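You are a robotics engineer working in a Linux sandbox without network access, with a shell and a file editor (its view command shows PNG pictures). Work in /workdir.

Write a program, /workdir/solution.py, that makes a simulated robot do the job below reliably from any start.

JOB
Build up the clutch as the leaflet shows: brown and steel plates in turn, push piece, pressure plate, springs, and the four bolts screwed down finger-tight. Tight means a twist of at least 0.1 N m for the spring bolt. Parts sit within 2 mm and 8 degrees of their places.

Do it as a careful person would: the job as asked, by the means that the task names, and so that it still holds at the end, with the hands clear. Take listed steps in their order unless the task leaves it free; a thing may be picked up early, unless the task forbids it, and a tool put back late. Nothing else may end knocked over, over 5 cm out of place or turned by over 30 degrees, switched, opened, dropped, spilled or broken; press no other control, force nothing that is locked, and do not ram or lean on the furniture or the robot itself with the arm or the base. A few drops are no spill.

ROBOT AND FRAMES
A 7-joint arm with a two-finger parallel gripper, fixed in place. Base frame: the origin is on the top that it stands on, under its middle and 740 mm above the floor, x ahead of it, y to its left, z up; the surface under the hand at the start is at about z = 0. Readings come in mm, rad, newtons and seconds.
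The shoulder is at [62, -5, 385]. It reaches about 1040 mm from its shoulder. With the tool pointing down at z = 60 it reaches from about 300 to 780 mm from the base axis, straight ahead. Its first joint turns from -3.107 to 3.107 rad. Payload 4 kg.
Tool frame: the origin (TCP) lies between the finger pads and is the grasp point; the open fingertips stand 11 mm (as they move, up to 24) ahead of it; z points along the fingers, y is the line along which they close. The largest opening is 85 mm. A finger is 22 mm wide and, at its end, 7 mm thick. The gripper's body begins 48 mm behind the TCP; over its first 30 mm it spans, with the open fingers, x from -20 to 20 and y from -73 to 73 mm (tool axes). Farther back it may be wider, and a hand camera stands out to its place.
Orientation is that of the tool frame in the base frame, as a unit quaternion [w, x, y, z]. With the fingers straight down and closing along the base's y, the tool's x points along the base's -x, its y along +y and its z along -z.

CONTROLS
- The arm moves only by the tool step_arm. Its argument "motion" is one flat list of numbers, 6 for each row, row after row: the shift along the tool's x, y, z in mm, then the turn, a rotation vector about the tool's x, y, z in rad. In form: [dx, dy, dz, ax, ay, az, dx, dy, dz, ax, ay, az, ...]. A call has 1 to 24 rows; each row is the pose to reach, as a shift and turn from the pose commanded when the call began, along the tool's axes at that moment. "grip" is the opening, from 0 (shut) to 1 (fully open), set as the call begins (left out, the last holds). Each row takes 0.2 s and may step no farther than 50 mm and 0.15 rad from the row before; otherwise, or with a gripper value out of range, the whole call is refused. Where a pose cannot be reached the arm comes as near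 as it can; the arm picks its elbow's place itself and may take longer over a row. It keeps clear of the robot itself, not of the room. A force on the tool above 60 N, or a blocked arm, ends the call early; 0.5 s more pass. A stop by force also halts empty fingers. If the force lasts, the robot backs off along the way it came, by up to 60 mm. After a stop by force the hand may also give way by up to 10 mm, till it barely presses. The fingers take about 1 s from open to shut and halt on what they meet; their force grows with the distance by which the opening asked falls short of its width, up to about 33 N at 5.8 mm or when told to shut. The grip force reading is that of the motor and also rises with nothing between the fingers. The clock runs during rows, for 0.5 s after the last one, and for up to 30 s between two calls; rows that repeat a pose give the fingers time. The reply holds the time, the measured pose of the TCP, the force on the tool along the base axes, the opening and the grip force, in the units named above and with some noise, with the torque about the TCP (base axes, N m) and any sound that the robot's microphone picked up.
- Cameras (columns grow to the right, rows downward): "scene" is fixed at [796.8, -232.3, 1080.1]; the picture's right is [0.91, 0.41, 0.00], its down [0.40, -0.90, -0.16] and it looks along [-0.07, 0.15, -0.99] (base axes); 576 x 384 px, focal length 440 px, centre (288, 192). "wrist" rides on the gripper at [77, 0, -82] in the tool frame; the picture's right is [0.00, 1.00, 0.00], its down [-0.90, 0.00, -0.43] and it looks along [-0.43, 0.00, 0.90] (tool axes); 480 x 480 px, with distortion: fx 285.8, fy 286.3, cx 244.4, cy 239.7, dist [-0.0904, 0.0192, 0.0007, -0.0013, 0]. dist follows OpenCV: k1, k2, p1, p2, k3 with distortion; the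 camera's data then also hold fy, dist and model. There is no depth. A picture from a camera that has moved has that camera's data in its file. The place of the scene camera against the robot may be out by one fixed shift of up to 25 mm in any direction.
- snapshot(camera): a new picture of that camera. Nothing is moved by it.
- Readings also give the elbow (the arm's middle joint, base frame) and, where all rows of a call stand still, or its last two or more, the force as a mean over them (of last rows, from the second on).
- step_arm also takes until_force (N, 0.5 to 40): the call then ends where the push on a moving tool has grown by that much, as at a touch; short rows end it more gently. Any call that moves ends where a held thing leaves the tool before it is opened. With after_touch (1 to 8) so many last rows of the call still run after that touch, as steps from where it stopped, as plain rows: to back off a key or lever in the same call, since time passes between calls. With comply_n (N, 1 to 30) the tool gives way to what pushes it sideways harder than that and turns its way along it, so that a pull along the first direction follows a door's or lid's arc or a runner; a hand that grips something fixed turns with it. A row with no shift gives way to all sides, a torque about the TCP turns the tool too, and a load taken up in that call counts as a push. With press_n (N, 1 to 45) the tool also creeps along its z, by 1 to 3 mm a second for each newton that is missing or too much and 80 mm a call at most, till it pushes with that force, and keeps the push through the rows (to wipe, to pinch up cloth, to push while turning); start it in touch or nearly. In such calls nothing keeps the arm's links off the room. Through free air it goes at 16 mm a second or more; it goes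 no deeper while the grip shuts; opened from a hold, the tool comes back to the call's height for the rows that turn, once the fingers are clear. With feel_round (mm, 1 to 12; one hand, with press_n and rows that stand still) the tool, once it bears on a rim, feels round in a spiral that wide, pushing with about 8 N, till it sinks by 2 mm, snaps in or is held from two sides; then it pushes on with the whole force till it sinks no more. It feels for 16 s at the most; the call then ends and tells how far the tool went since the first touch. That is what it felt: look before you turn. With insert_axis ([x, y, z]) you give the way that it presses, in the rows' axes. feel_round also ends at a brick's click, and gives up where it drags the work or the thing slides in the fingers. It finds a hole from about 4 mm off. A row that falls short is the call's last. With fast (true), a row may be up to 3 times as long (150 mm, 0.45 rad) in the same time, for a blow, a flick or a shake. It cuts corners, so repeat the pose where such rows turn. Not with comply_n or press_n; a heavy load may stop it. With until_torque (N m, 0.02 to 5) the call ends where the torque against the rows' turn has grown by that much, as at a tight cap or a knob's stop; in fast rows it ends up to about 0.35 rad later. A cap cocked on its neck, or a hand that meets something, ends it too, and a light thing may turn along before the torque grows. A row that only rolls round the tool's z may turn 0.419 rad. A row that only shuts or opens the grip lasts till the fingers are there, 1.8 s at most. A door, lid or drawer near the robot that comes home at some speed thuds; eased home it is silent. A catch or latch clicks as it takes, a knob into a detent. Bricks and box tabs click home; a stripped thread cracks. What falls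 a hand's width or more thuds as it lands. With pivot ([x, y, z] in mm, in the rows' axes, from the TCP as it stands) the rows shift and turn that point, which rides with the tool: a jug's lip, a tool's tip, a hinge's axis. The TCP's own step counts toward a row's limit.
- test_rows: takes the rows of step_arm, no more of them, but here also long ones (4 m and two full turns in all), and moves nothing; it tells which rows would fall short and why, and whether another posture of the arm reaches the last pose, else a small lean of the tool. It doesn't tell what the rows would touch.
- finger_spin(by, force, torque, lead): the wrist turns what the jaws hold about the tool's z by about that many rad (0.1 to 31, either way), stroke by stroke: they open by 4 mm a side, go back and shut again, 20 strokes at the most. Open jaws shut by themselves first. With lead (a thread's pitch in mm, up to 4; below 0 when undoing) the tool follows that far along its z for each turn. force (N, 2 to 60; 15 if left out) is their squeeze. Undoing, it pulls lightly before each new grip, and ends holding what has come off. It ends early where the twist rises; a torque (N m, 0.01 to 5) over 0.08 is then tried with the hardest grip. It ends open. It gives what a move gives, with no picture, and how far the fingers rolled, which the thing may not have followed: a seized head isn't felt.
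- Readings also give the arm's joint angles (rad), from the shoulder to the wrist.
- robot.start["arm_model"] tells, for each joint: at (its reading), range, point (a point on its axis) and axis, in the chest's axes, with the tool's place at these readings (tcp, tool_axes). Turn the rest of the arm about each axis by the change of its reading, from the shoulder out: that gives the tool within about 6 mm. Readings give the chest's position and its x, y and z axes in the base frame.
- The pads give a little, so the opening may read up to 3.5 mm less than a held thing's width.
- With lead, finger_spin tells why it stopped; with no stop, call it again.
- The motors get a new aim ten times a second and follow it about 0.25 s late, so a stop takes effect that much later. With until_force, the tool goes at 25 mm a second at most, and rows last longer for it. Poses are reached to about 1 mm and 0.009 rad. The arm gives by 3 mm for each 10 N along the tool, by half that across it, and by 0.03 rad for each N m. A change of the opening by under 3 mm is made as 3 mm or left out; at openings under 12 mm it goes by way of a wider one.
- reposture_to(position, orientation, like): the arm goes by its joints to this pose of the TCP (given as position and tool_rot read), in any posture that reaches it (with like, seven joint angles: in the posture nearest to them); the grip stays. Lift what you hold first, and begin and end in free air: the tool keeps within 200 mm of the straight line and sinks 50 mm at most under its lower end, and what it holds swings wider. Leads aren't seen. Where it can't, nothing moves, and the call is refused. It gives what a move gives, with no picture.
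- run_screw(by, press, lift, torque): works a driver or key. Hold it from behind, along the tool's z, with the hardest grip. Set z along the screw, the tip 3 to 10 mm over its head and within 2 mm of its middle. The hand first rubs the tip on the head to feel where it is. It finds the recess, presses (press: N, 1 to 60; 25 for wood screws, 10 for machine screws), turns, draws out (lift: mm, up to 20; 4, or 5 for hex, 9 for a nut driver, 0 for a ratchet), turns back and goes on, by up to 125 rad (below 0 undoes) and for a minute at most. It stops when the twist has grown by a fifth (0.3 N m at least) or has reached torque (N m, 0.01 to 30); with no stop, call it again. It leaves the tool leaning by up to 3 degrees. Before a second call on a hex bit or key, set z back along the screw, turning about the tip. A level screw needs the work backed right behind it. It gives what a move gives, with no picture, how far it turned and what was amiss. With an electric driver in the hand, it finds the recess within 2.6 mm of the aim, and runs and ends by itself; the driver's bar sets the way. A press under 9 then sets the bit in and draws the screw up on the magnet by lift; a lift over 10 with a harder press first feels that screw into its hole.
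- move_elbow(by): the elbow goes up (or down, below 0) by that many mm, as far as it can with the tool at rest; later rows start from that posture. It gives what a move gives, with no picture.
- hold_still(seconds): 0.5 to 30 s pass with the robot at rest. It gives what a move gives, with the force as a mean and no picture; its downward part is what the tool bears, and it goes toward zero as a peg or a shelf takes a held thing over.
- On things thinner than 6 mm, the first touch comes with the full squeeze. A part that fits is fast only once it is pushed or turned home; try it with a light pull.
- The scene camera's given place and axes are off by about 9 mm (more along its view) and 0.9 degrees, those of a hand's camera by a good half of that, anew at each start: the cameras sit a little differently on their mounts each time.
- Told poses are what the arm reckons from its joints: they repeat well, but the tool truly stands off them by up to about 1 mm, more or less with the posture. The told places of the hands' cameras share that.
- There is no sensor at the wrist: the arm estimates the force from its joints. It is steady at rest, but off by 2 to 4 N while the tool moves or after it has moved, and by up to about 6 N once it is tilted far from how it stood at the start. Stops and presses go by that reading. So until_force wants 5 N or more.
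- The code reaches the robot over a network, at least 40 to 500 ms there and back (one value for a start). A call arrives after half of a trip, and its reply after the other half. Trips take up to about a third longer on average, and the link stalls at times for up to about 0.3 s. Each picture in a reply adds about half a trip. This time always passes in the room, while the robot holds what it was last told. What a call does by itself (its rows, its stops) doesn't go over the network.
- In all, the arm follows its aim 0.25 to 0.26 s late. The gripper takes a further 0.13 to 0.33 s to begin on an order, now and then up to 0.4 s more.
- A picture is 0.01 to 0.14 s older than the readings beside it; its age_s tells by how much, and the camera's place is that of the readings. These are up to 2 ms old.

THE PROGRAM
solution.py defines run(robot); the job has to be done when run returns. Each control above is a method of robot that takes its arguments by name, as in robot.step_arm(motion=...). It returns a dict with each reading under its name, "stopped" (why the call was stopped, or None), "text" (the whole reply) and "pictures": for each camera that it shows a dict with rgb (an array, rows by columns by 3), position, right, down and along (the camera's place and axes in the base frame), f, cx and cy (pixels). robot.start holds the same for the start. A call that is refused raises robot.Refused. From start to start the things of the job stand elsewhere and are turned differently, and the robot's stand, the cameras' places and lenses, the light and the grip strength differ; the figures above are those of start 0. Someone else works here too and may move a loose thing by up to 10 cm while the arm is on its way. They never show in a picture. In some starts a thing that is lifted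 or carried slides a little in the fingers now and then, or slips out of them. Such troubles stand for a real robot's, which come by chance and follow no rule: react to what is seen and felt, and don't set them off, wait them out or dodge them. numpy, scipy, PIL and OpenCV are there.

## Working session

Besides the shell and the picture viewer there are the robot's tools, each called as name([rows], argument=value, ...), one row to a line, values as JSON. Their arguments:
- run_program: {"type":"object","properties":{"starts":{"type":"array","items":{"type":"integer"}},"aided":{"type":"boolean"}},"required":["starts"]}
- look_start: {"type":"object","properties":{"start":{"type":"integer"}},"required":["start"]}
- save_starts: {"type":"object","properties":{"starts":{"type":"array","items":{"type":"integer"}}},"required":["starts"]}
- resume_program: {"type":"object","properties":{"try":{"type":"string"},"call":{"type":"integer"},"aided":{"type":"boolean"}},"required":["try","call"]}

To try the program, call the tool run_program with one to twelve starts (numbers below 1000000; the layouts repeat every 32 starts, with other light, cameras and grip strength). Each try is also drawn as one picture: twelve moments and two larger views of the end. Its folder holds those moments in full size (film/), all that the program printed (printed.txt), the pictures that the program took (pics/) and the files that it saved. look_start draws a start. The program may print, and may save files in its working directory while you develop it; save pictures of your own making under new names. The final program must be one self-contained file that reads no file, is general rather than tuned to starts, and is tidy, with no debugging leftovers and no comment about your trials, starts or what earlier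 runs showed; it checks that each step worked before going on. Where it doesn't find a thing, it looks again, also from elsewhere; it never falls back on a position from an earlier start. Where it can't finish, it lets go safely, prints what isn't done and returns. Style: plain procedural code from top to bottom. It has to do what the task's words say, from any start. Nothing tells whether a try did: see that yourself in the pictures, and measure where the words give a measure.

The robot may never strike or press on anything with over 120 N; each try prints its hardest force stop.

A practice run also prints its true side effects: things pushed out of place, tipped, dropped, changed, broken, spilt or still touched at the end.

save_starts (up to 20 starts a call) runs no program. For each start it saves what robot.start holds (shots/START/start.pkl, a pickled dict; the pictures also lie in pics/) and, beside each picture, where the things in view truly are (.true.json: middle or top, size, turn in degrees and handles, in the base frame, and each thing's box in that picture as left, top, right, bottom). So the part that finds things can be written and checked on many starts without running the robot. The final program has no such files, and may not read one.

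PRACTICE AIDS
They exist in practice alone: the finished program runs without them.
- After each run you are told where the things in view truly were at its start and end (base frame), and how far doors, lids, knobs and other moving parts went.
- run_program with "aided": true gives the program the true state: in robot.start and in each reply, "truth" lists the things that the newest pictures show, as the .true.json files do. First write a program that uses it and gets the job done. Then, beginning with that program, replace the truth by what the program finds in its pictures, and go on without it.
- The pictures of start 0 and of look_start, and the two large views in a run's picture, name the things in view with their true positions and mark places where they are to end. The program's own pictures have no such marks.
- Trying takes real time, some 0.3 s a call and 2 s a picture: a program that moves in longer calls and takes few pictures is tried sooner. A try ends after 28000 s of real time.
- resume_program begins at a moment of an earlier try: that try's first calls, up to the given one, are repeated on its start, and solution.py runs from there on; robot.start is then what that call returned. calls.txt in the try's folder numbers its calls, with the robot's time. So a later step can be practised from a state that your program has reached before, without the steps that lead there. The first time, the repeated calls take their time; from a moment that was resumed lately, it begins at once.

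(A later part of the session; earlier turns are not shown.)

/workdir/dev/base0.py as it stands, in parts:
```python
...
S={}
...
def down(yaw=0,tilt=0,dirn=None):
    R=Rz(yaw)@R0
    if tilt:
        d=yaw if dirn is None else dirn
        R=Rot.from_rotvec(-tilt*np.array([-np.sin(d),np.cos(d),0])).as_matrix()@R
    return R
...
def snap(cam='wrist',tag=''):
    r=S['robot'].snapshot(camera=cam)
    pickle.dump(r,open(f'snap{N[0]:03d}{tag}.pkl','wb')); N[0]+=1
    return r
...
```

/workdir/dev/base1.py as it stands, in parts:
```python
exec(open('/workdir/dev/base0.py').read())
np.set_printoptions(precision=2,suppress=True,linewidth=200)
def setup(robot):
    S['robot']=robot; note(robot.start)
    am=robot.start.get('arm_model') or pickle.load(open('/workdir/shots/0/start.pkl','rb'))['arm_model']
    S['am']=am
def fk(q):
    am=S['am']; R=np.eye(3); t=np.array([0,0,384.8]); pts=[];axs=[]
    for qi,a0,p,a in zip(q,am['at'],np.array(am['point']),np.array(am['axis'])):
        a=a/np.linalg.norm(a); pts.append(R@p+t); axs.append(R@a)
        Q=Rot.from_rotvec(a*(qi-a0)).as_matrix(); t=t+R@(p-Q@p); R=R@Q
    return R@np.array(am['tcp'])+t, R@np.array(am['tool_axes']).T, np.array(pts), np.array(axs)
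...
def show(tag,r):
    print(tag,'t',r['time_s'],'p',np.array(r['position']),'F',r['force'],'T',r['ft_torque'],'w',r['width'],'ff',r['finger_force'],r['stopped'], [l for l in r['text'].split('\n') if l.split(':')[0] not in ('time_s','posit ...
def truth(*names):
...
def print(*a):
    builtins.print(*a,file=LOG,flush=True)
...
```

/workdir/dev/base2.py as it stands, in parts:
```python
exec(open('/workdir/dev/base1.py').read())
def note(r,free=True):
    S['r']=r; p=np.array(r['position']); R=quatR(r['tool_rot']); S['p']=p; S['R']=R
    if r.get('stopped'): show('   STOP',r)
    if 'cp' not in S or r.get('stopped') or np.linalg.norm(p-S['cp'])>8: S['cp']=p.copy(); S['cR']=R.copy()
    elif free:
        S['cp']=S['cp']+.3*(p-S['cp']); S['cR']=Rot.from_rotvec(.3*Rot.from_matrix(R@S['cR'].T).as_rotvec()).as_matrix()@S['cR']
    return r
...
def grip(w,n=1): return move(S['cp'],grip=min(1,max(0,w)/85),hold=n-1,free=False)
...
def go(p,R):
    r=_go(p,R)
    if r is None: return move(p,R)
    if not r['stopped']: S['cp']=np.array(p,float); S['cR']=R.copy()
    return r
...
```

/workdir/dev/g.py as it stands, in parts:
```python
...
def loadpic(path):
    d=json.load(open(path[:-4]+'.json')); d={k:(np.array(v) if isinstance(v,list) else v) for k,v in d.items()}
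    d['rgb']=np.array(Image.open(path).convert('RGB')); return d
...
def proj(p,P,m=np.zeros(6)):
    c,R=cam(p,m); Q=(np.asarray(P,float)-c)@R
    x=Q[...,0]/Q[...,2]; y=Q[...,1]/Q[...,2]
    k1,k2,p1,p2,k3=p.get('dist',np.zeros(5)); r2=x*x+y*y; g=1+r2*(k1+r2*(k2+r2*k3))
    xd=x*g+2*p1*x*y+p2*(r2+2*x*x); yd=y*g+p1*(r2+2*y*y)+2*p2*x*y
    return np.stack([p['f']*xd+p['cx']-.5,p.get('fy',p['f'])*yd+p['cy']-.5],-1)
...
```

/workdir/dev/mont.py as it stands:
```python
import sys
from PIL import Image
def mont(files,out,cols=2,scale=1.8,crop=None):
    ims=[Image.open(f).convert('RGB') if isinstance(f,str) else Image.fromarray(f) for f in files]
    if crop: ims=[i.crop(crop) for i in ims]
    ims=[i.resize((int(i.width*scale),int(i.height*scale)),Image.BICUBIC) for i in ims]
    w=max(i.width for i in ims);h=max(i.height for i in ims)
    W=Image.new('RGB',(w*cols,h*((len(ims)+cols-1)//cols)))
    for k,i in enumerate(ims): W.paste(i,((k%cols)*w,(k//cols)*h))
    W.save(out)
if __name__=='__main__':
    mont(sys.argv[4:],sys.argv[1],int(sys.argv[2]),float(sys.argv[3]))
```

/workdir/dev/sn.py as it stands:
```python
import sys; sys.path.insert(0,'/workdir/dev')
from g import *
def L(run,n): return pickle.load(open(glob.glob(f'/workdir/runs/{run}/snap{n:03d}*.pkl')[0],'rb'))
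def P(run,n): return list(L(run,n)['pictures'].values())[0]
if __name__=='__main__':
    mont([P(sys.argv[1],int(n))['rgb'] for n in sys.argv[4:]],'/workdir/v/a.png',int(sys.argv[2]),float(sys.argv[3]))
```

View /workdir/v/a.png

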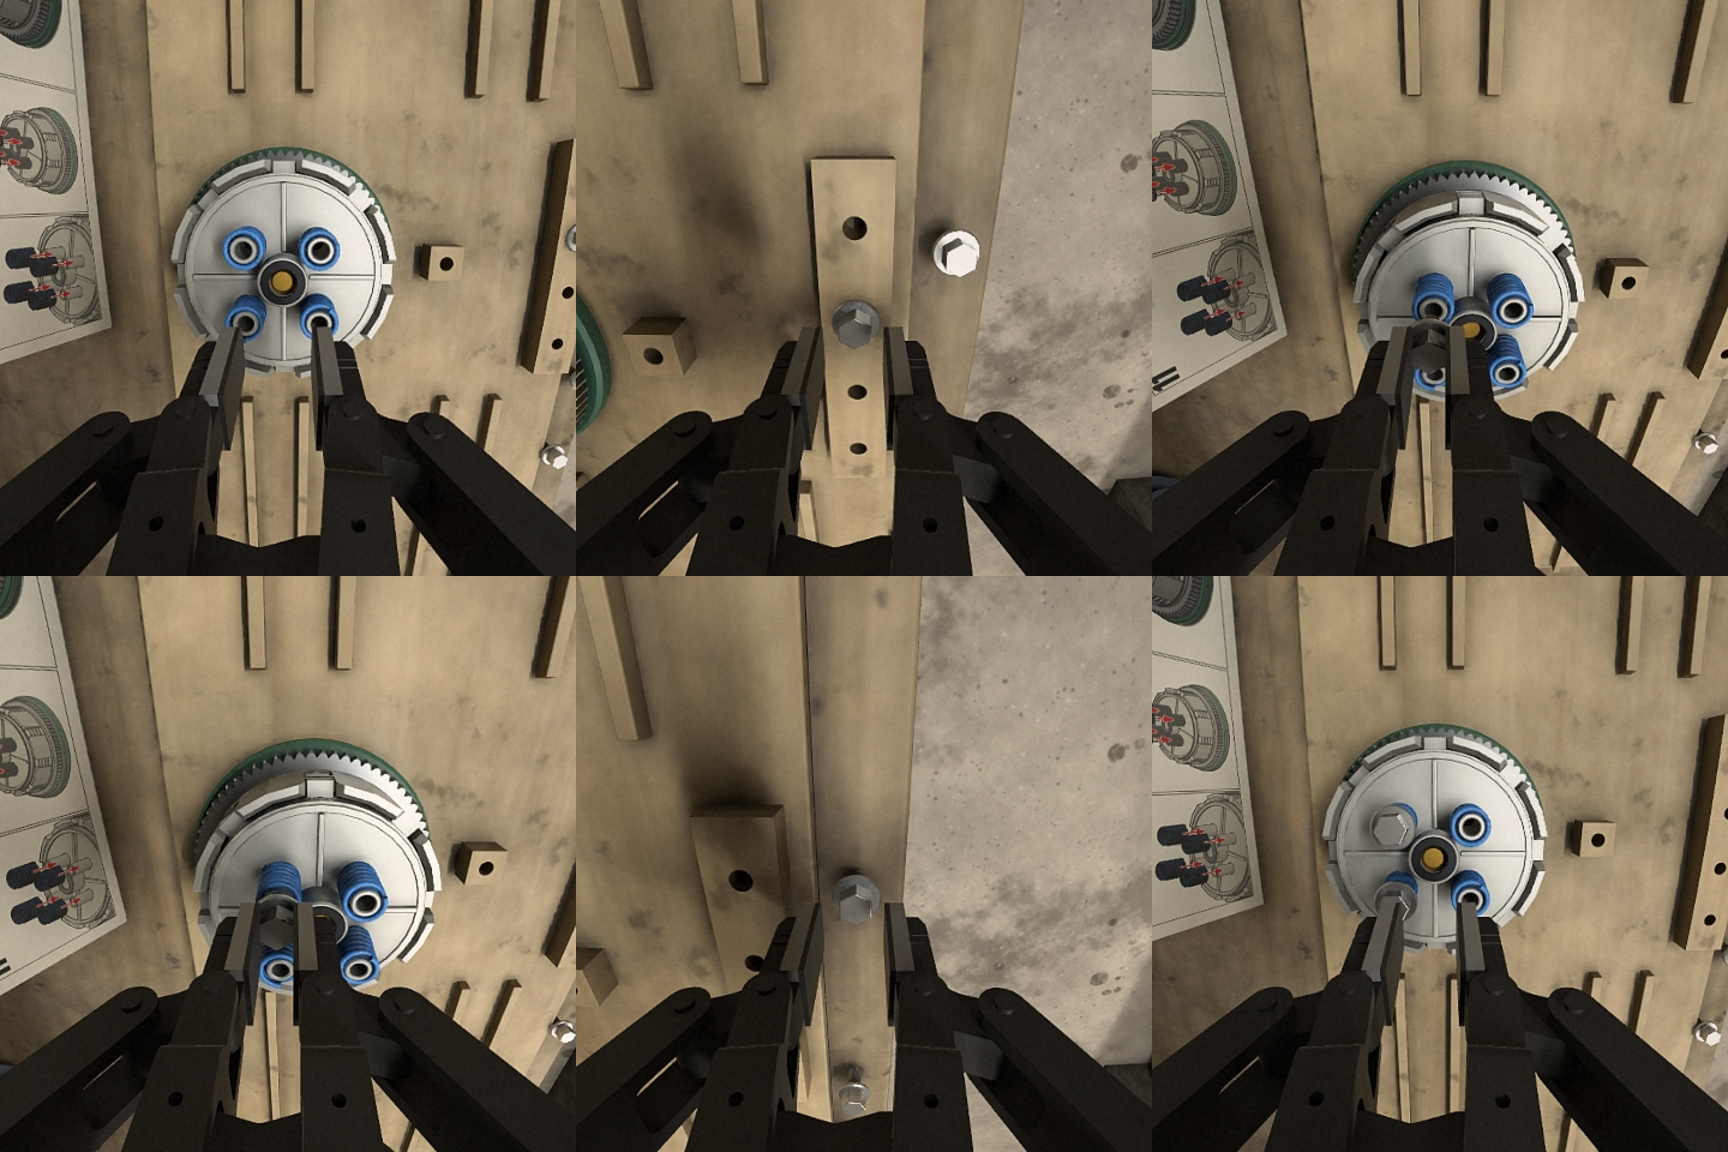

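```bash
cd /workdir; python3 - <<'E'
import json,glob,numpy as np,sys
sys.path.insert(0,'dev')
from mont import mont
mont([f'shots/{s}/pics/000_scene.png' for s in (2,8,5,16)],'v/a.png',2,1.55)
for s in range(32):
    d=json.load(open(f'shots/{s}/pics/000_scene.true.json'))+json.load(open(f'shots/{s}/pics/000_wrist.true.json'))
    B,a=((453,-112.6),135) if s==5 else ((523,-42.6),135) if s in (1,8,11,12,16,21,23,28,31) else ((650,160),0) if s==24 else ((650,110),0)
    c,sn=np.cos(np.radians(a)),np.sin(np.radians(a)); seen=set(); o=[]
    for t in d:
        k=tuple(t['centre'])
        if k in seen: continue
        seen.add(k); x,y=k[0]-B[0],k[1]-B[1]; X,Y=c*x+sn*y,-sn*x+c*y
        if 'bolt' in t['name'] and not(abs(Y+205)<2 and t['tilt']==0): o.append(f"b({X:.0f},{Y:.0f},{k[2]:.0f})t{t['tilt']}")
        if 'push' in t['name'] and not(abs(Y+110)<2 and abs(X)<2 and t['tilt']==0): o.append(f"P({X:.0f},{Y:.0f},{k[2]:.0f})t{t['tilt']}")
        if 'clutch spring' in t['name'] and not(abs(Y+152)<2 and t['tilt']==0): o.append(f"s({X:.0f},{Y:.0f})"+(f"t{t['tilt']}" if t['tilt'] else ''))
        if 'leaf' in t['name']: o.append(f"L({X:.0f},{Y:.0f}){t['size']}")
    print(s,a,' '.join(o))
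E
```

```text
Traceback (most recent call last):
  File "<stdin>", line 6, in <module>
TypeError: unsupported operand type(s) for +: 'dict' and 'dict'
```

View /workdir/v/a.png

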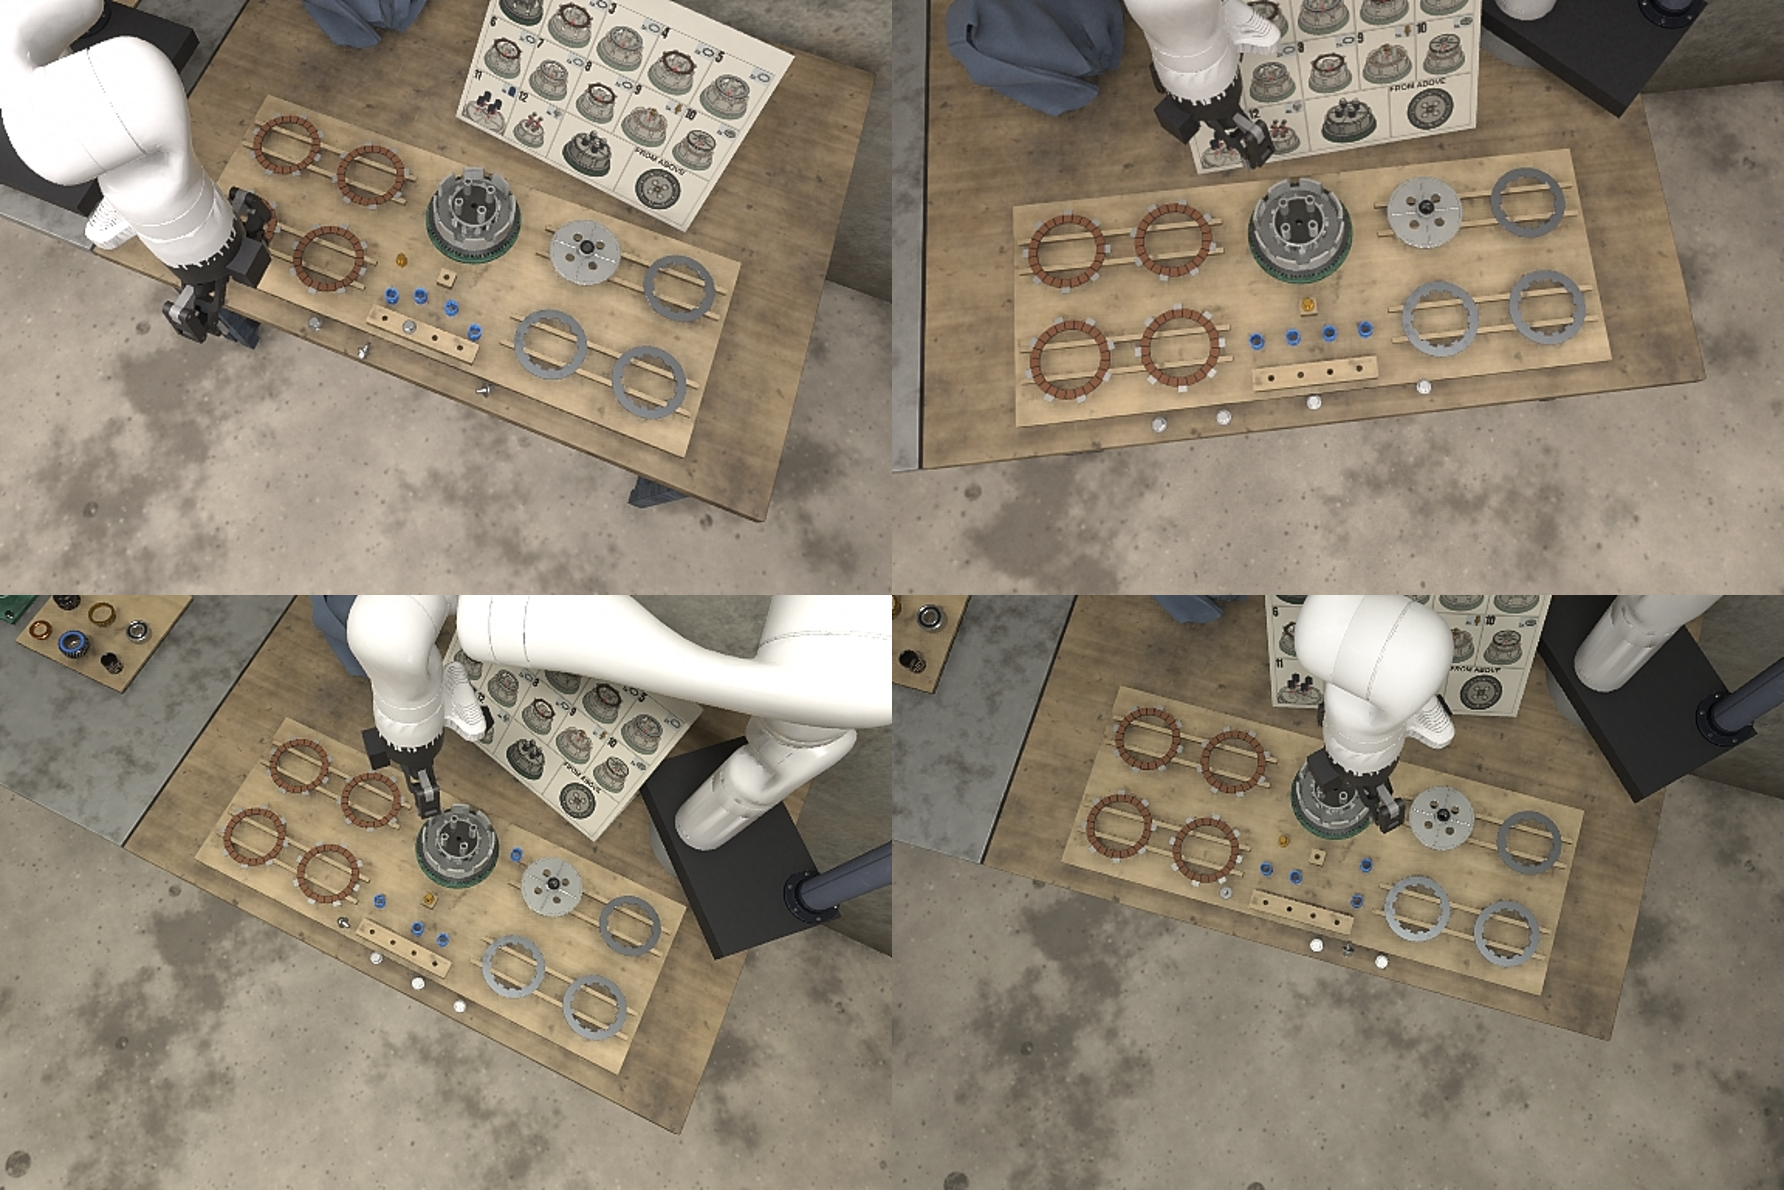

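```bash
cd /workdir; cat > dev/tru.py <<'E'
import json,numpy as np
def frame(s):
    s%=32
    return ((453,-112.6),135) if s==5 else ((523,-42.6),135) if s in (1,8,11,12,16,21,23,28,31) else ((650,160),0) if s==24 else ((650,110),0)
def things(s):
    o=[];seen=set()
    for c in ('scene','wrist'):
        d=json.load(open(f'/workdir/shots/{s%32}/pics/000_{c}.true.json')); d=d['things'] if 'things' in d else list(d.values())[0]
        for t in d:
            if tuple(t['centre']) not in seen: seen.add(tuple(t['centre'])); o.append(t)
    return o
E
python3 - <<'E'
import sys; sys.path.insert(0,'/workdir/dev')
from tru import *
for s in range(32):
    B,a=frame(s); c,sn=np.cos(np.radians(a)),np.sin(np.radians(a)); o=[]
    for t in things(s):
        k=t['centre']; x,y=k[0]-B[0],k[1]-B[1]; X,Y=c*x+sn*y,-sn*x+c*y
        if 'bolt' in t['name'] and not(abs(Y+205)<2 and t['tilt']==0): o.append(f"b({X:.0f},{Y:.0f},{k[2]:.0f})"+(f"t{t['tilt']}" if t['tilt'] else ''))
        if 'push' in t['name'] and not(abs(Y+110)<2 and abs(X)<2 and t['tilt']==0): o.append(f"P({X:.0f},{Y:.0f},{k[2]:.0f})t{t['tilt']}")
        if 'clutch spring' in t['name'] and (abs(Y+152)>25 or abs(X)>85 or t['tilt']): o.append(f"s({X:.0f},{Y:.0f})"+(f"t{t['tilt']}" if t['tilt'] else ''))
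        if 'leaf' in t['name']: o.append(f"L({X:.0f},{Y:.0f}){t['size']}")
    print(s,'AB'[a>0],' '.join(o))
E
```

```text
0 A s(94,-116) s(36,-178) b(26,-249,13) b(-89,-236,13)
1 B b(-110,-238,13) b(-166,-244,13) b(78,-246,13)
2 A P(-73,-112,30)t0 b(-71,-257,11)t115 b(114,-247,11)t115
3 A b(46,-248,13) b(-172,-237,13)
4 A P(-41,-104,30)t0 s(90,-136) b(-25,-242,13) b(103,-244,13)
5 B s(100,36) b(-34,-239,13) b(49,-246,13) b(129,-248,13)
6 A s(74,-104) b(-59,-243,13)
7 A s(93,-108) s(99,5) b(69,-244,11)t115 b(-94,-248,13) b(3,-244,13)
8 B b(-216,-249,13) b(-6,-243,13) b(145,-239,13)
9 A P(17,-107,30)t5 s(95,-152) b(-169,-244,13) b(55,-247,13)
10 A s(83,-114) b(-7,-246,13) b(-43,-239,13) b(-107,-241,13)
11 B P(-93,-106,30)t0 b(40,-234,13)
12 B P(44,-102,30)t0 b(-62,-239,13) b(28,-246,13) b(-14,-242,13)
13 A s(53,-108) b(-81,-235,13) b(73,-245,13)
14 A s(64,-100) b(-105,-250,13) b(-39,-249,13)
15 A P(-56,-102,30)t0 s(91,-167) b(0,-245,13) b(-206,-247,13) b(-85,-261,11)t115
16 B P(-60,-102,30)t0 s(81,-102) b(-128,-208,25)t180 b(147,-246,13) b(39,-249,13)
17 A P(25,-103,30)t0 s(-87,-175) b(84,-246,13) b(-31,-234,13)
18 A P(42,-102,30)t0 b(21,-250,13)
19 A P(-63,-102,30)t0 s(97,-111) b(-46,-241,13) b(-130,-250,13) b(110,-238,13)
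20 A P(17,-109,30)t4 s(101,37) b(-111,-248,13) b(-7,-249,13)
21 B P(39,-111,30)t0 s(81,-112) b(17,-244,13) b(-121,-239,13) b(-212,-238,13)
22 A s(-92,-175) s(101,-45) b(-57,-249,13) b(-209,-250,13) b(16,-262,11)t114
23 B b(60,-241,13) b(-113,-242,13)
24 A b(-125,-234,13) b(4,-249,13)
25 A P(-50,-113,30)t0 s(-95,-141) s(82,-106) b(-191,-242,13) b(-19,-224,26)t3 b(-96,-243,13)
26 A P(-66,-108,30)t0 s(-91,-176) b(-114,-245,13) b(21,-234,13)
27 A P(17,-96,30)t6 s(59,-107) s(99,-49) b(-22,-248,13) b(103,-236,13)
28 B s(69,-110) b(90,-223,25)t12 b(33,-235,13)
29 A P(-79,-112,30)t0 s(62,-111) b(-43,-249,13) b(16,-248,13) b(61,-245,13)
30 A P(30,-112,30)t0 s(67,-104) b(-89,-221,26)t4 b(76,-240,13) b(-45,-248,13)
31 B P(38,-111,30)t0 s(-88,-143) b(29,-246,13) b(-41,-244,13) b(128,-246,13)
```

```bash
cd /workdir; python3 - <<'E'
import sys; sys.path.insert(0,'/workdir/dev')
from sn import *
for t in L('012_start3',27)['truth'][-4:]: print(t)
E
cat > solution.py <<'E'
exec(open('/workdir/dev/base2.py').read())
D=np.radians
def run(robot):
    setup(robot); note(robot.start)
    c=robot.start['pictures']['scene']; print(c['position'],c['along'])
    go([560,0,300],down(np.pi))
    # tool horizontal under the scene camera
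    z=np.array([1.,0,0])
    for k,(x,w) in enumerate((([0,1.,0],85),([0,0,1.],85),([0,0,1.],20),([0,0,-1.],20))):
        x=np.array(x); R=np.c_[x,np.cross(z,x),z]
        p=np.array([c['position'][0]+130,c['position'][1]+40,700])
        r=go(p,R); grip(w,6); snap('scene'); print(k,S['p'],S['R'].ravel())
        pickle.dump((S['p'],S['R']),open(f'pose{k}.pkl','wb'))
    go([500,-350,350],down(np.pi))
    for w in (0,14,26,40,60,85):
        grip(w,7); snap(); print(S['r']['width'])
E
```

```text
{'name': 'clutch spring', 'centre': [668.0, 92.0, 86.0], 'size': [20.0, 20.0, 25.0], 'yaw': 112.0, 'tilt': 0, 'foot_top_z': [73.0, 98.0]}
{'name': 'spring bolt', 'centre': [632.0, 128.0, 96.0], 'size': [21.0, 21.0, 25.0], 'yaw': -87.0, 'tilt': 0, 'foot_top_z': [84.0, 109.0]}
{'name': 'spring bolt', 'centre': [478.0, -127.0, 13.0], 'size': [21.0, 21.0, 25.0], 'yaw': -120.0, 'tilt': 0, 'foot_top_z': [0.0, 25.0]}
{'name': 'spring bolt', 'centre': [668.0, 128.0, 96.0], 'size': [21.0, 21.0, 25.0], 'yaw': -146.0, 'tilt': 0, 'foot_top_z': [84.0, 109.0]}
```

run_program(starts=[3], aided=true)

```text
start 3: the program ran to its end; ended at 78 s after 26 calls; force stops 0; side effects: none; picture: runs/013_start3/film.png
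truly, at the start (base frame, mm): friction plate middle [470.0, -38.0, 24.0], turned 0.0 degrees; steel clutch plate middle [830.0, -38.0, 23.0], turned 7.0 degrees; friction plate middle [320.0, -38.0, 24.0], turned 14.0 degrees; steel clutch plate middle [980.0, -38.0, 23.0], turned 21.0 degrees; friction plate middle [470.0, 118.0, 24.0], turned 28.0 degrees; steel clutch plate middle [980.0, 118.0, 23.0], turned 35.0 degrees; friction plate middle [320.0, 118.0, 24.0], turned 42.0 degrees; brass push piece middle [650.0, 0.0, 31.0], turned 0.0 degrees; pressure plate middle [830.0, 118.0, 34.0], turned 0.0 degrees; clutch spring middle [575.0, -42.0, 25.0], turned 0.0 degrees; clutch spring middle [625.0, -42.0, 25.0], turned 50.0 degrees; clutch spring middle [675.0, -42.0, 25.0], turned 100.0 degrees; clutch spring middle [725.0, -42.0, 25.0], turned 150.0 degrees; spring bolt middle [696.0, -138.0, 13.0], turned 61.0 degrees; spring bolt middle [478.0, -127.0, 13.0], turned -120.0 degrees; spring bolt middle [670.0, -95.0, 27.0], turned 0.0 degrees
truly, at the end (base frame, mm): friction plate middle [470.0, -38.0, 24.0], turned 0.0 degrees; steel clutch plate middle [830.0, -38.0, 23.0], turned 7.0 degrees; friction plate middle [320.0, -38.0, 24.0], turned 14.0 degrees; steel clutch plate middle [980.0, -38.0, 23.0], turned 21.0 degrees; friction plate middle [470.0, 118.0, 24.0], turned 28.0 degrees; steel clutch plate middle [980.0, 118.0, 23.0], turned 35.0 degrees; friction plate middle [320.0, 118.0, 24.0], turned 42.0 degrees; brass push piece middle [650.0, 0.0, 31.0], turned 0.0 degrees; pressure plate middle [830.0, 118.0, 34.0], turned 0.0 degrees; clutch spring middle [575.0, -42.0, 25.0], turned 0.0 degrees; clutch spring middle [625.0, -42.0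, 25.0], turned 50.0 degrees; clutch spring middle [675.0, -42.0, 25.0], turned 100.0 degrees; clutch spring middle [725.0, -42.0, 25.0], turned 150.0 degrees; spring bolt middle [696.0, -138.0, 13.0], turned 61.0 degrees; spring bolt middle [478.0, -127.0, 13.0], turned -120.0 degrees; spring bolt middle [670.0, -95.0, 27.0], turned 0.0 degrees
```

```bash
cd /workdir; cut -c1-250 runs/013_start3/log.txt; python3 - <<'E'
import sys; sys.path.insert(0,'/workdir/dev')
from sn import *
ims=[]
for k in range(3):
    p=P('013_start3',k); t,R=pickle.load(open(f'runs/013_start3/pose{k}.pkl','rb'))
    zz,yy=np.meshgrid(np.arange(-380,60,.3),np.arange(-130,130,.3)); a=R[:,0] if k==0 else R[:,1]
    uv=proj(p,t+zz[...,None]*R[:,2]+yy[...,None]*a).astype(np.float32)
    im=cv2.remap(p['rgb'],uv[...,0],uv[...,1],cv2.INTER_CUBIC)
    for z in range(-350,60,50): cv2.line(im,(int((z+380)/.3),0),(int((z+380)/.3),2000),(255,0,0),1); cv2.putText(im,str(z),(int((z+380)/.3),25),0,.8,(255,255,0),2)
    for y in range(-100,101,50): cv2.line(im,(0,int((y+130)/.3)),(2000,int((y+130)/.3)),(255,0,0),1); cv2.putText(im,str(y),(0,int((y+130)/.3)),0,.8,(255,255,0),2)
    ims.append(im)
mont(ims,'v/a.png',1,.7)
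E
```

```text
[ 708.7 -196.6 1088.3] [-0.03  0.13 -0.99]
go t 7.7 [560   0 300] err [ 0.2  0.2 -0.1] [0. 0. 2.] q [-0.02  0.54 -0.02  1.48  0.01  1.12 -0.01] dq 0.02 None
go t 16.1 [ 838.7 -156.6  700. ] err [ 0.   0.  -0.3] [-4.  2. -2.] q [-0.35  0.46 -0.05  1.31 -2.11  0.36 -2.55] dq 0.05 None
0 [ 838.7 -156.6  699.7] [ 0.  0.  1.  1.  0. -0. -0.  1. -0.]
go t 32.9 [ 838.7 -156.6  700. ] err [-0.1 -0.4  0.2] [ 0.   -0.    2.83] q [-0.28  0.46  0.07  1.31 -2.09  0.4   2.1 ] dq 0.07 None
1 [ 838.4 -157.1  700. ] [-0.    0.01  1.    0.   -1.    0.01  1.    0.   -0.  ]
go t 36.2 [ 838.7 -156.6  700. ] err [-0.3 -0.5  0. ] [ 0.   -0.    2.83] q [-0.28  0.46  0.07  1.31 -2.09  0.4   2.1 ] dq 0.07 None
2 [ 838.4 -157.1  699.9] [-0.  0.  1.  0. -1.  0.  1.  0.  0.]
go t 49.5 [ 838.7 -156.6  700. ] err [0.4 0.3 0.5] [-1.41  2.83 -1.41] q [-0.32  0.46  0.    1.31 -2.09  0.37 -1.02] dq 0.02 None
3 [ 839.1 -156.4  700.4] [-0.  0.  1. -0.  1. -0. -1. -0. -0.]
go t 59.0 [ 500 -350  350] err [-0.4  0.3 -0.5] [ 2. -0. -2.] q [-0.67  0.65  0.01  1.12 -0.01  1.38  0.68] dq 0.01 None
0.0
13.9
26.0
40.0
60.0
84.8
```

View /workdir/v/a.png

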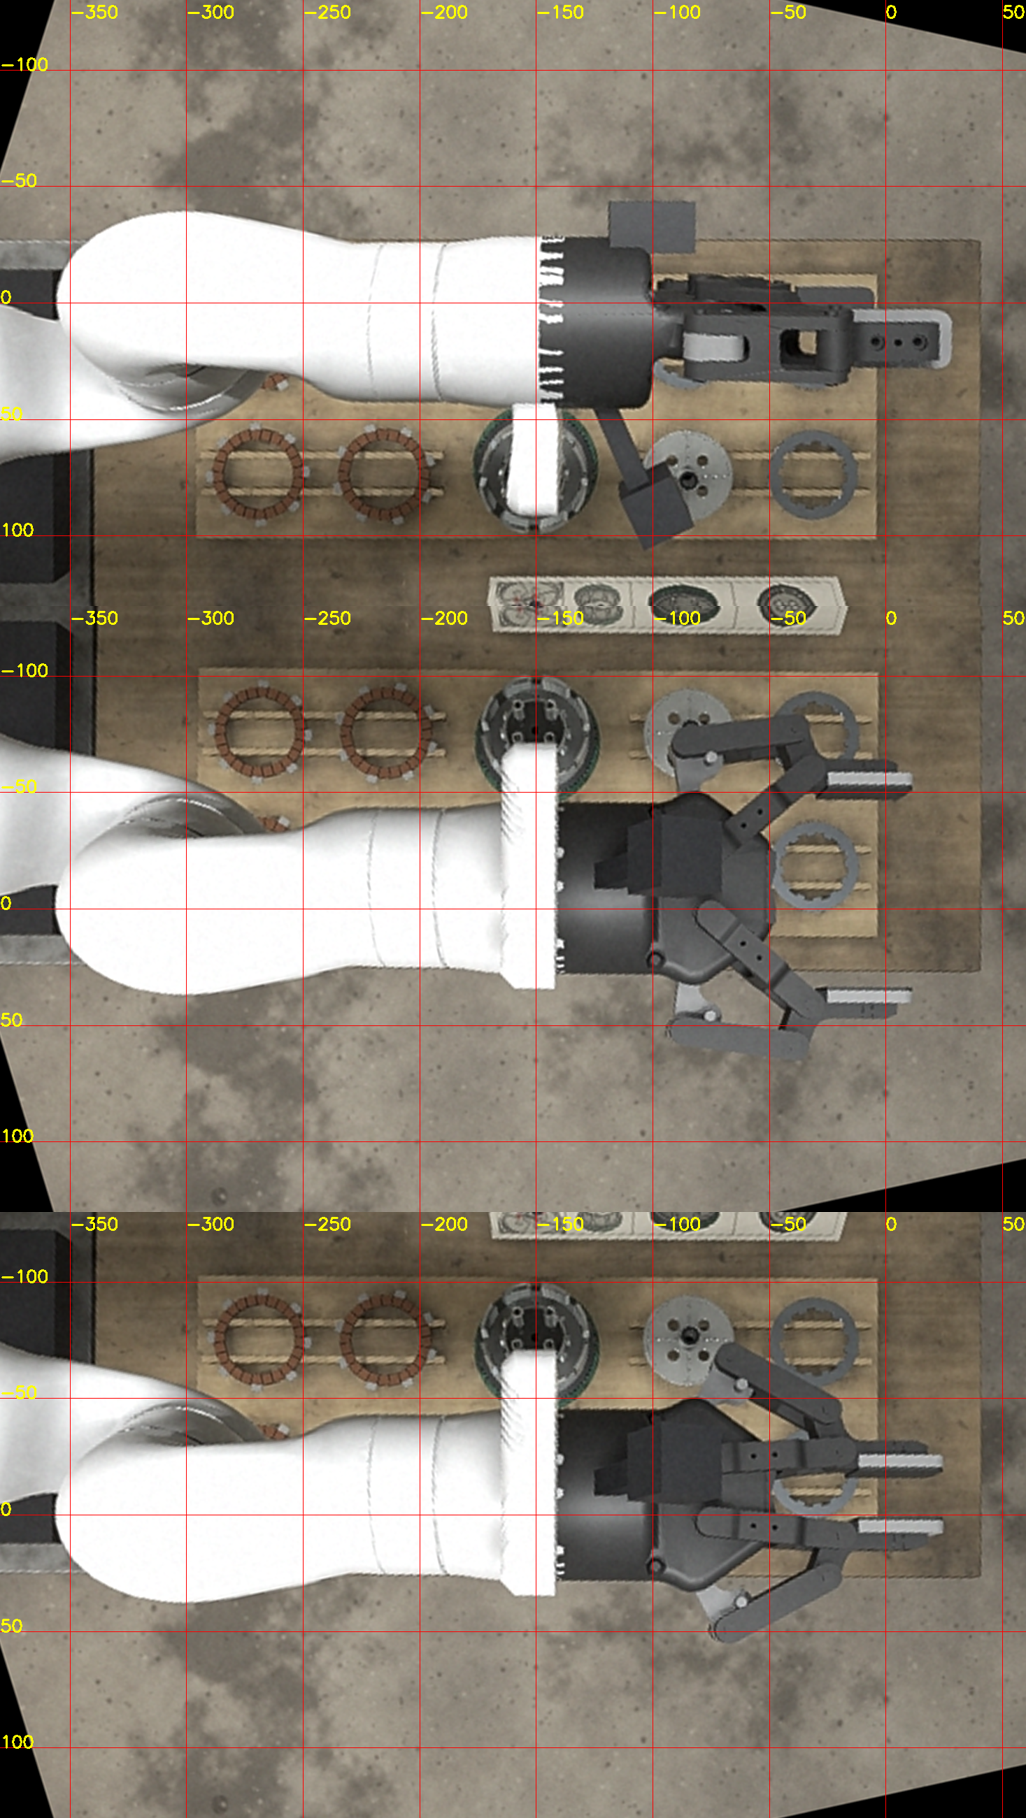

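```bash
cd /workdir; python3 - <<'E'
import sys; sys.path.insert(0,'/workdir/dev')
from sn import *
seen=set()
for f in sorted(glob.glob('runs/0*/snap*.pkl')):
    for t in pickle.load(open(f,'rb')).get('truth',[]):
        if any(k in t['name'] for k in ('leaf','board','basket')) and (t['name'],tuple(t['centre'])) not in seen: seen.add((t['name'],tuple(t['centre']))); print(f[5:16],t)
ims=[]
for n in range(4,10):
    im=P('013_start3',n)['rgb'][230:].copy(); im=(255*(im/255.)**.6).astype(np.uint8); im=cv2.resize(im,None,fx=1.8,fy=1.8,interpolation=cv2.INTER_CUBIC)
    for u in range(0,480,40): cv2.line(im,(int(u*1.8),0),(int(u*1.8),900),(255,0,0),1); cv2.putText(im,str(u),(int(u*1.8),12),0,.45,(0,0,255),1)
    for v in range(240,480,40): cv2.line(im,(0,int((v-230)*1.8)),(900,int((v-230)*1.8)),(255,0,0),1); cv2.putText(im,str(v),(0,int((v-230)*1.8)+12),0,.45,(0,0,255),1)
    ims.append(im)
mont(ims,'v/a.png',2,1)
E
```

```text
009_start3/ {'name': 'clutch basket', 'centre': [650.0, 110.0, 55.0], 'size': [150.0, 150.0, 85.0], 'yaw': 0.0, 'tilt': 0, 'foot_top_z': [12.0, 97.0]}
```

View /workdir/v/a.png

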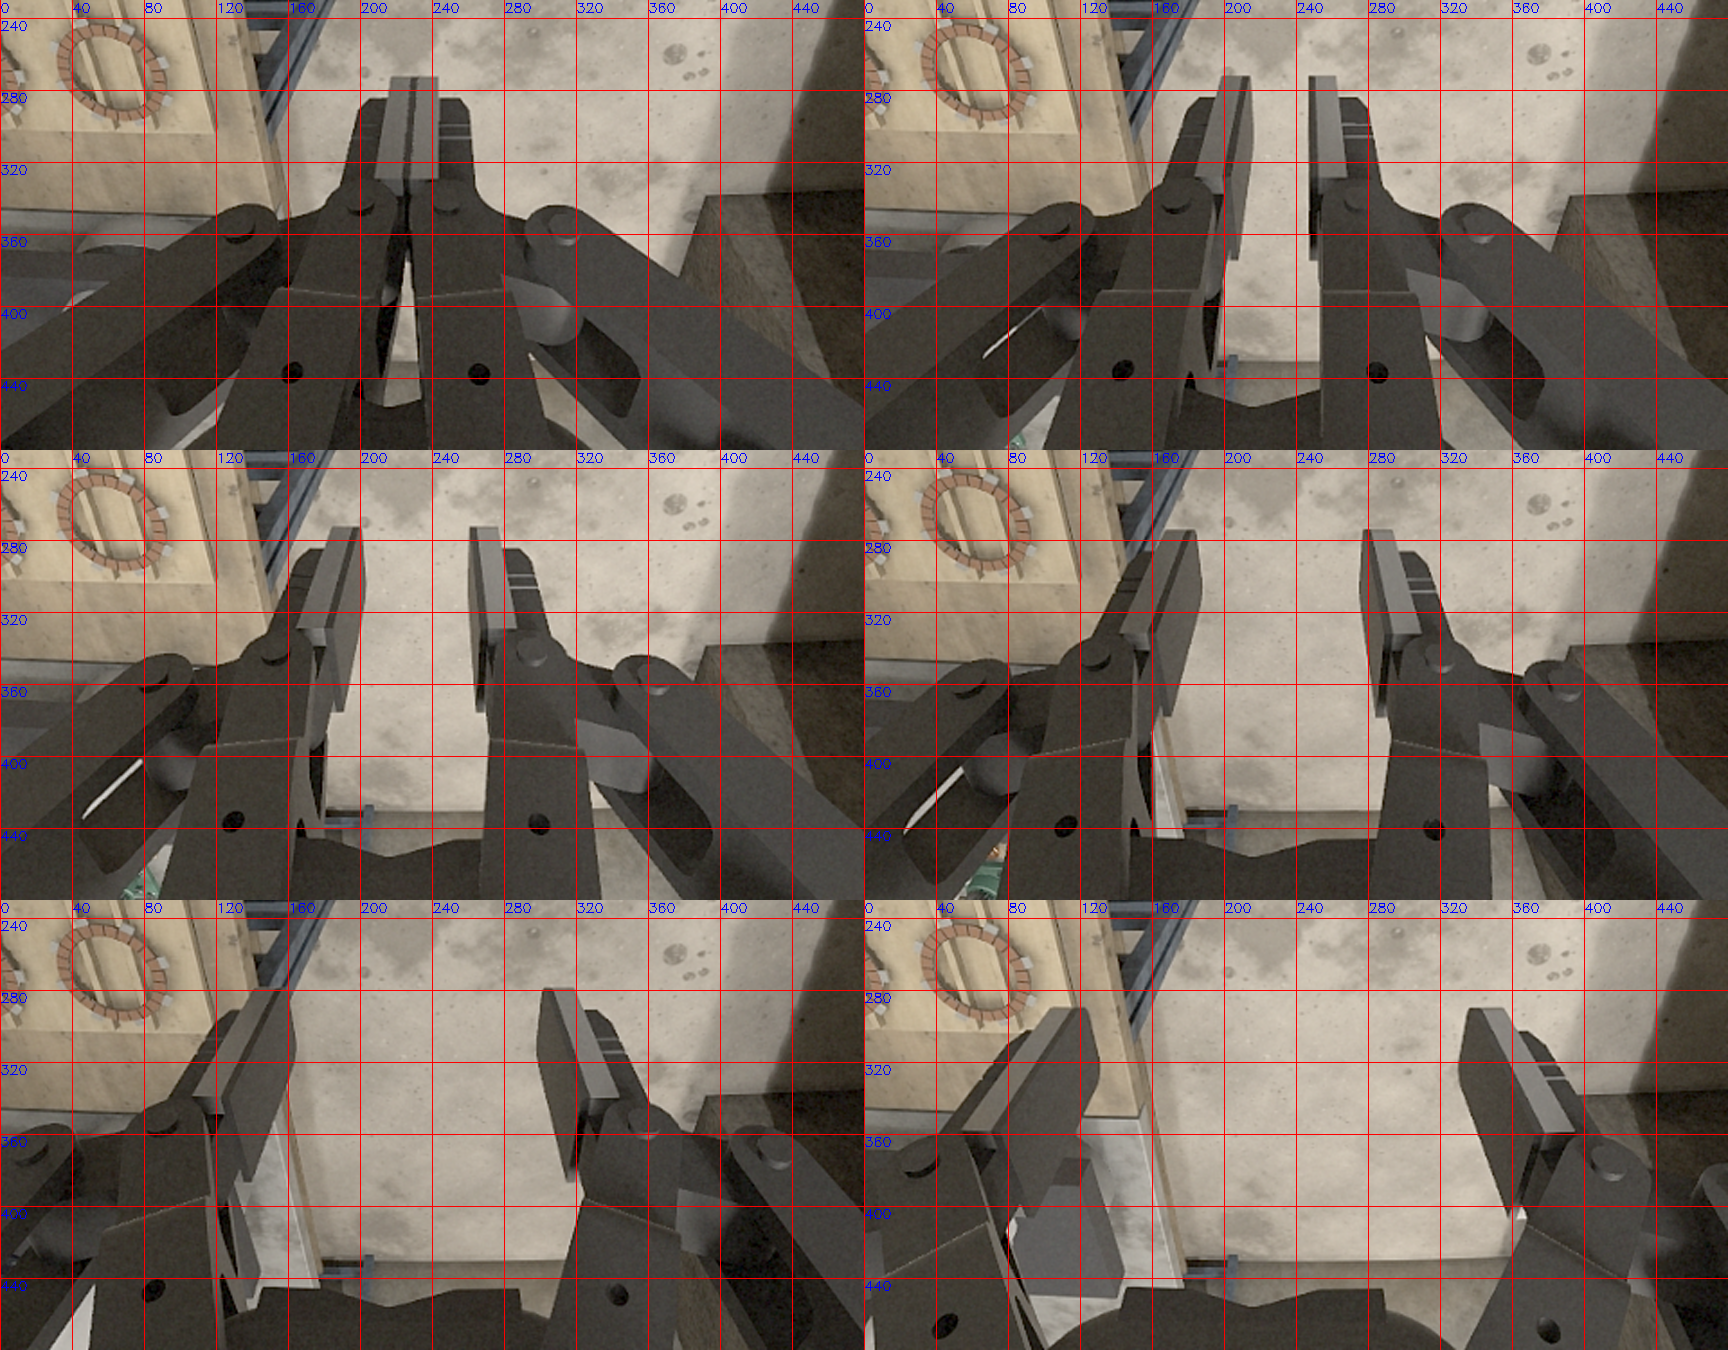

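```bash
cd /workdir; python3 - <<'E'
import pickle,numpy as np
np.set_printoptions(precision=3,suppress=True,linewidth=200)
import os; os.chdir('/tmp')
exec(open('/workdir/dev/base0.py').read())
src=open('/workdir/dev/base1.py').read(); exec(src[src.index('def fk'):src.index('def ik')])
for s in (0,5,8):
    st=pickle.load(open(f'/workdir/shots/{s}/start.pkl','rb')); S['am']=st['arm_model']
    t,R,P,A=fk(np.zeros(7)); print(s,t,R.ravel()); print(P.ravel()); print(A.ravel())
print(np.array(S['am']['range']).ravel()); print(st['chest position'], st.keys())
E
python3 - <<'E'
import sys; sys.path.insert(0,'/workdir/dev')
from g import *; from tru import *
ims=[]
for s in (3,24,8,5,2,16):
    p=loadpic(f'/workdir/shots/{s}/pics/000_scene.png'); B,a=frame(s); a=np.radians(a)
    X,Y=np.meshgrid(np.arange(-560,560,1.3),np.arange(330,-300,-1.3))
    W=np.stack([B[0]+X*np.cos(a)-Y*np.sin(a),B[1]+X*np.sin(a)+Y*np.cos(a),0*X],-1)
    uv=proj(p,W).astype(np.float32); im=cv2.remap(p['rgb'],uv[...,0],uv[...,1],cv2.INTER_CUBIC)
    for x in range(-500,501,100): cv2.line(im,(int((x+560)/1.3),0),(int((x+560)/1.3),900),(255,0,0),1)
    for y in range(-200,301,100): cv2.line(im,(0,int((330-y)/1.3)),(900,int((330-y)/1.3)),(255,0,0),1)
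    ims.append(im)
mont(ims,'/workdir/v/a.png',2,1)
E
```

```text
0 [  60.071    1.349 1429.377] [-1. -0.  0.  0. -1.  0.  0.  0.  1.]
[  60.       0.     256.5     60.018   -5.408  384.8     60.006  -11.77   595.259   59.996   -5.339  805.578   60.025    1.013 1013.991   60.042    1.199 1119.877   60.047    1.344 1287.377]
[ 0.  0.  1.  0.  1.  0. -0. -0. -1.  0.  1. -0. -0. -0. -1.  0.  1. -0. -0. -0. -1.]
5 [  60.015    1.345 1429.543] [-1.  0.  0. -0. -1. -0.  0. -0.  1.]
[  60.       0.     256.5     59.958   -5.412  384.8     59.98   -11.779  595.269   59.96    -5.382  805.659   60.02     0.984 1014.065   60.033    1.108 1120.043   60.052    1.343 1287.443]
[ 0.  0.  1. -0.  1.  0. -0.  0. -1.  0.  1.  0.  0.  0. -1.  0.  1.  0. -0.  0. -1.]
8 [  59.88     1.364 1429.432] [-1.  0.  0. -0. -1.  0.  0.  0.  1.]
[  60.       0.     256.5     60.024   -5.385  384.8     59.956  -11.762  595.18    59.98    -5.348  805.578   60.028    1.054 1013.966   60.       1.302 1119.931   59.96     1.413 1287.332]
[ 0.  0.  1.  0.  1.  0. -0.  0. -1. -0.  1. -0.  0. -0. -1. -0.  1. -0. -0. -0. -1.]
[-3.054  3.054 -2.199  2.199 -3.054  3.054  0.035  2.531 -3.054  3.054 -2.042  2.042 -3.054  3.054]
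[0.0, 0.0, 385.1] dict_keys(['stopped', 'text', 'time_s', 'position', 'tool_rot', 'force', 'ft_torque', 'width', 'finger_force', 'joint angles', 'elbow', 'chest position', 'chest axes', 'pictures', 'arm_model'])
```

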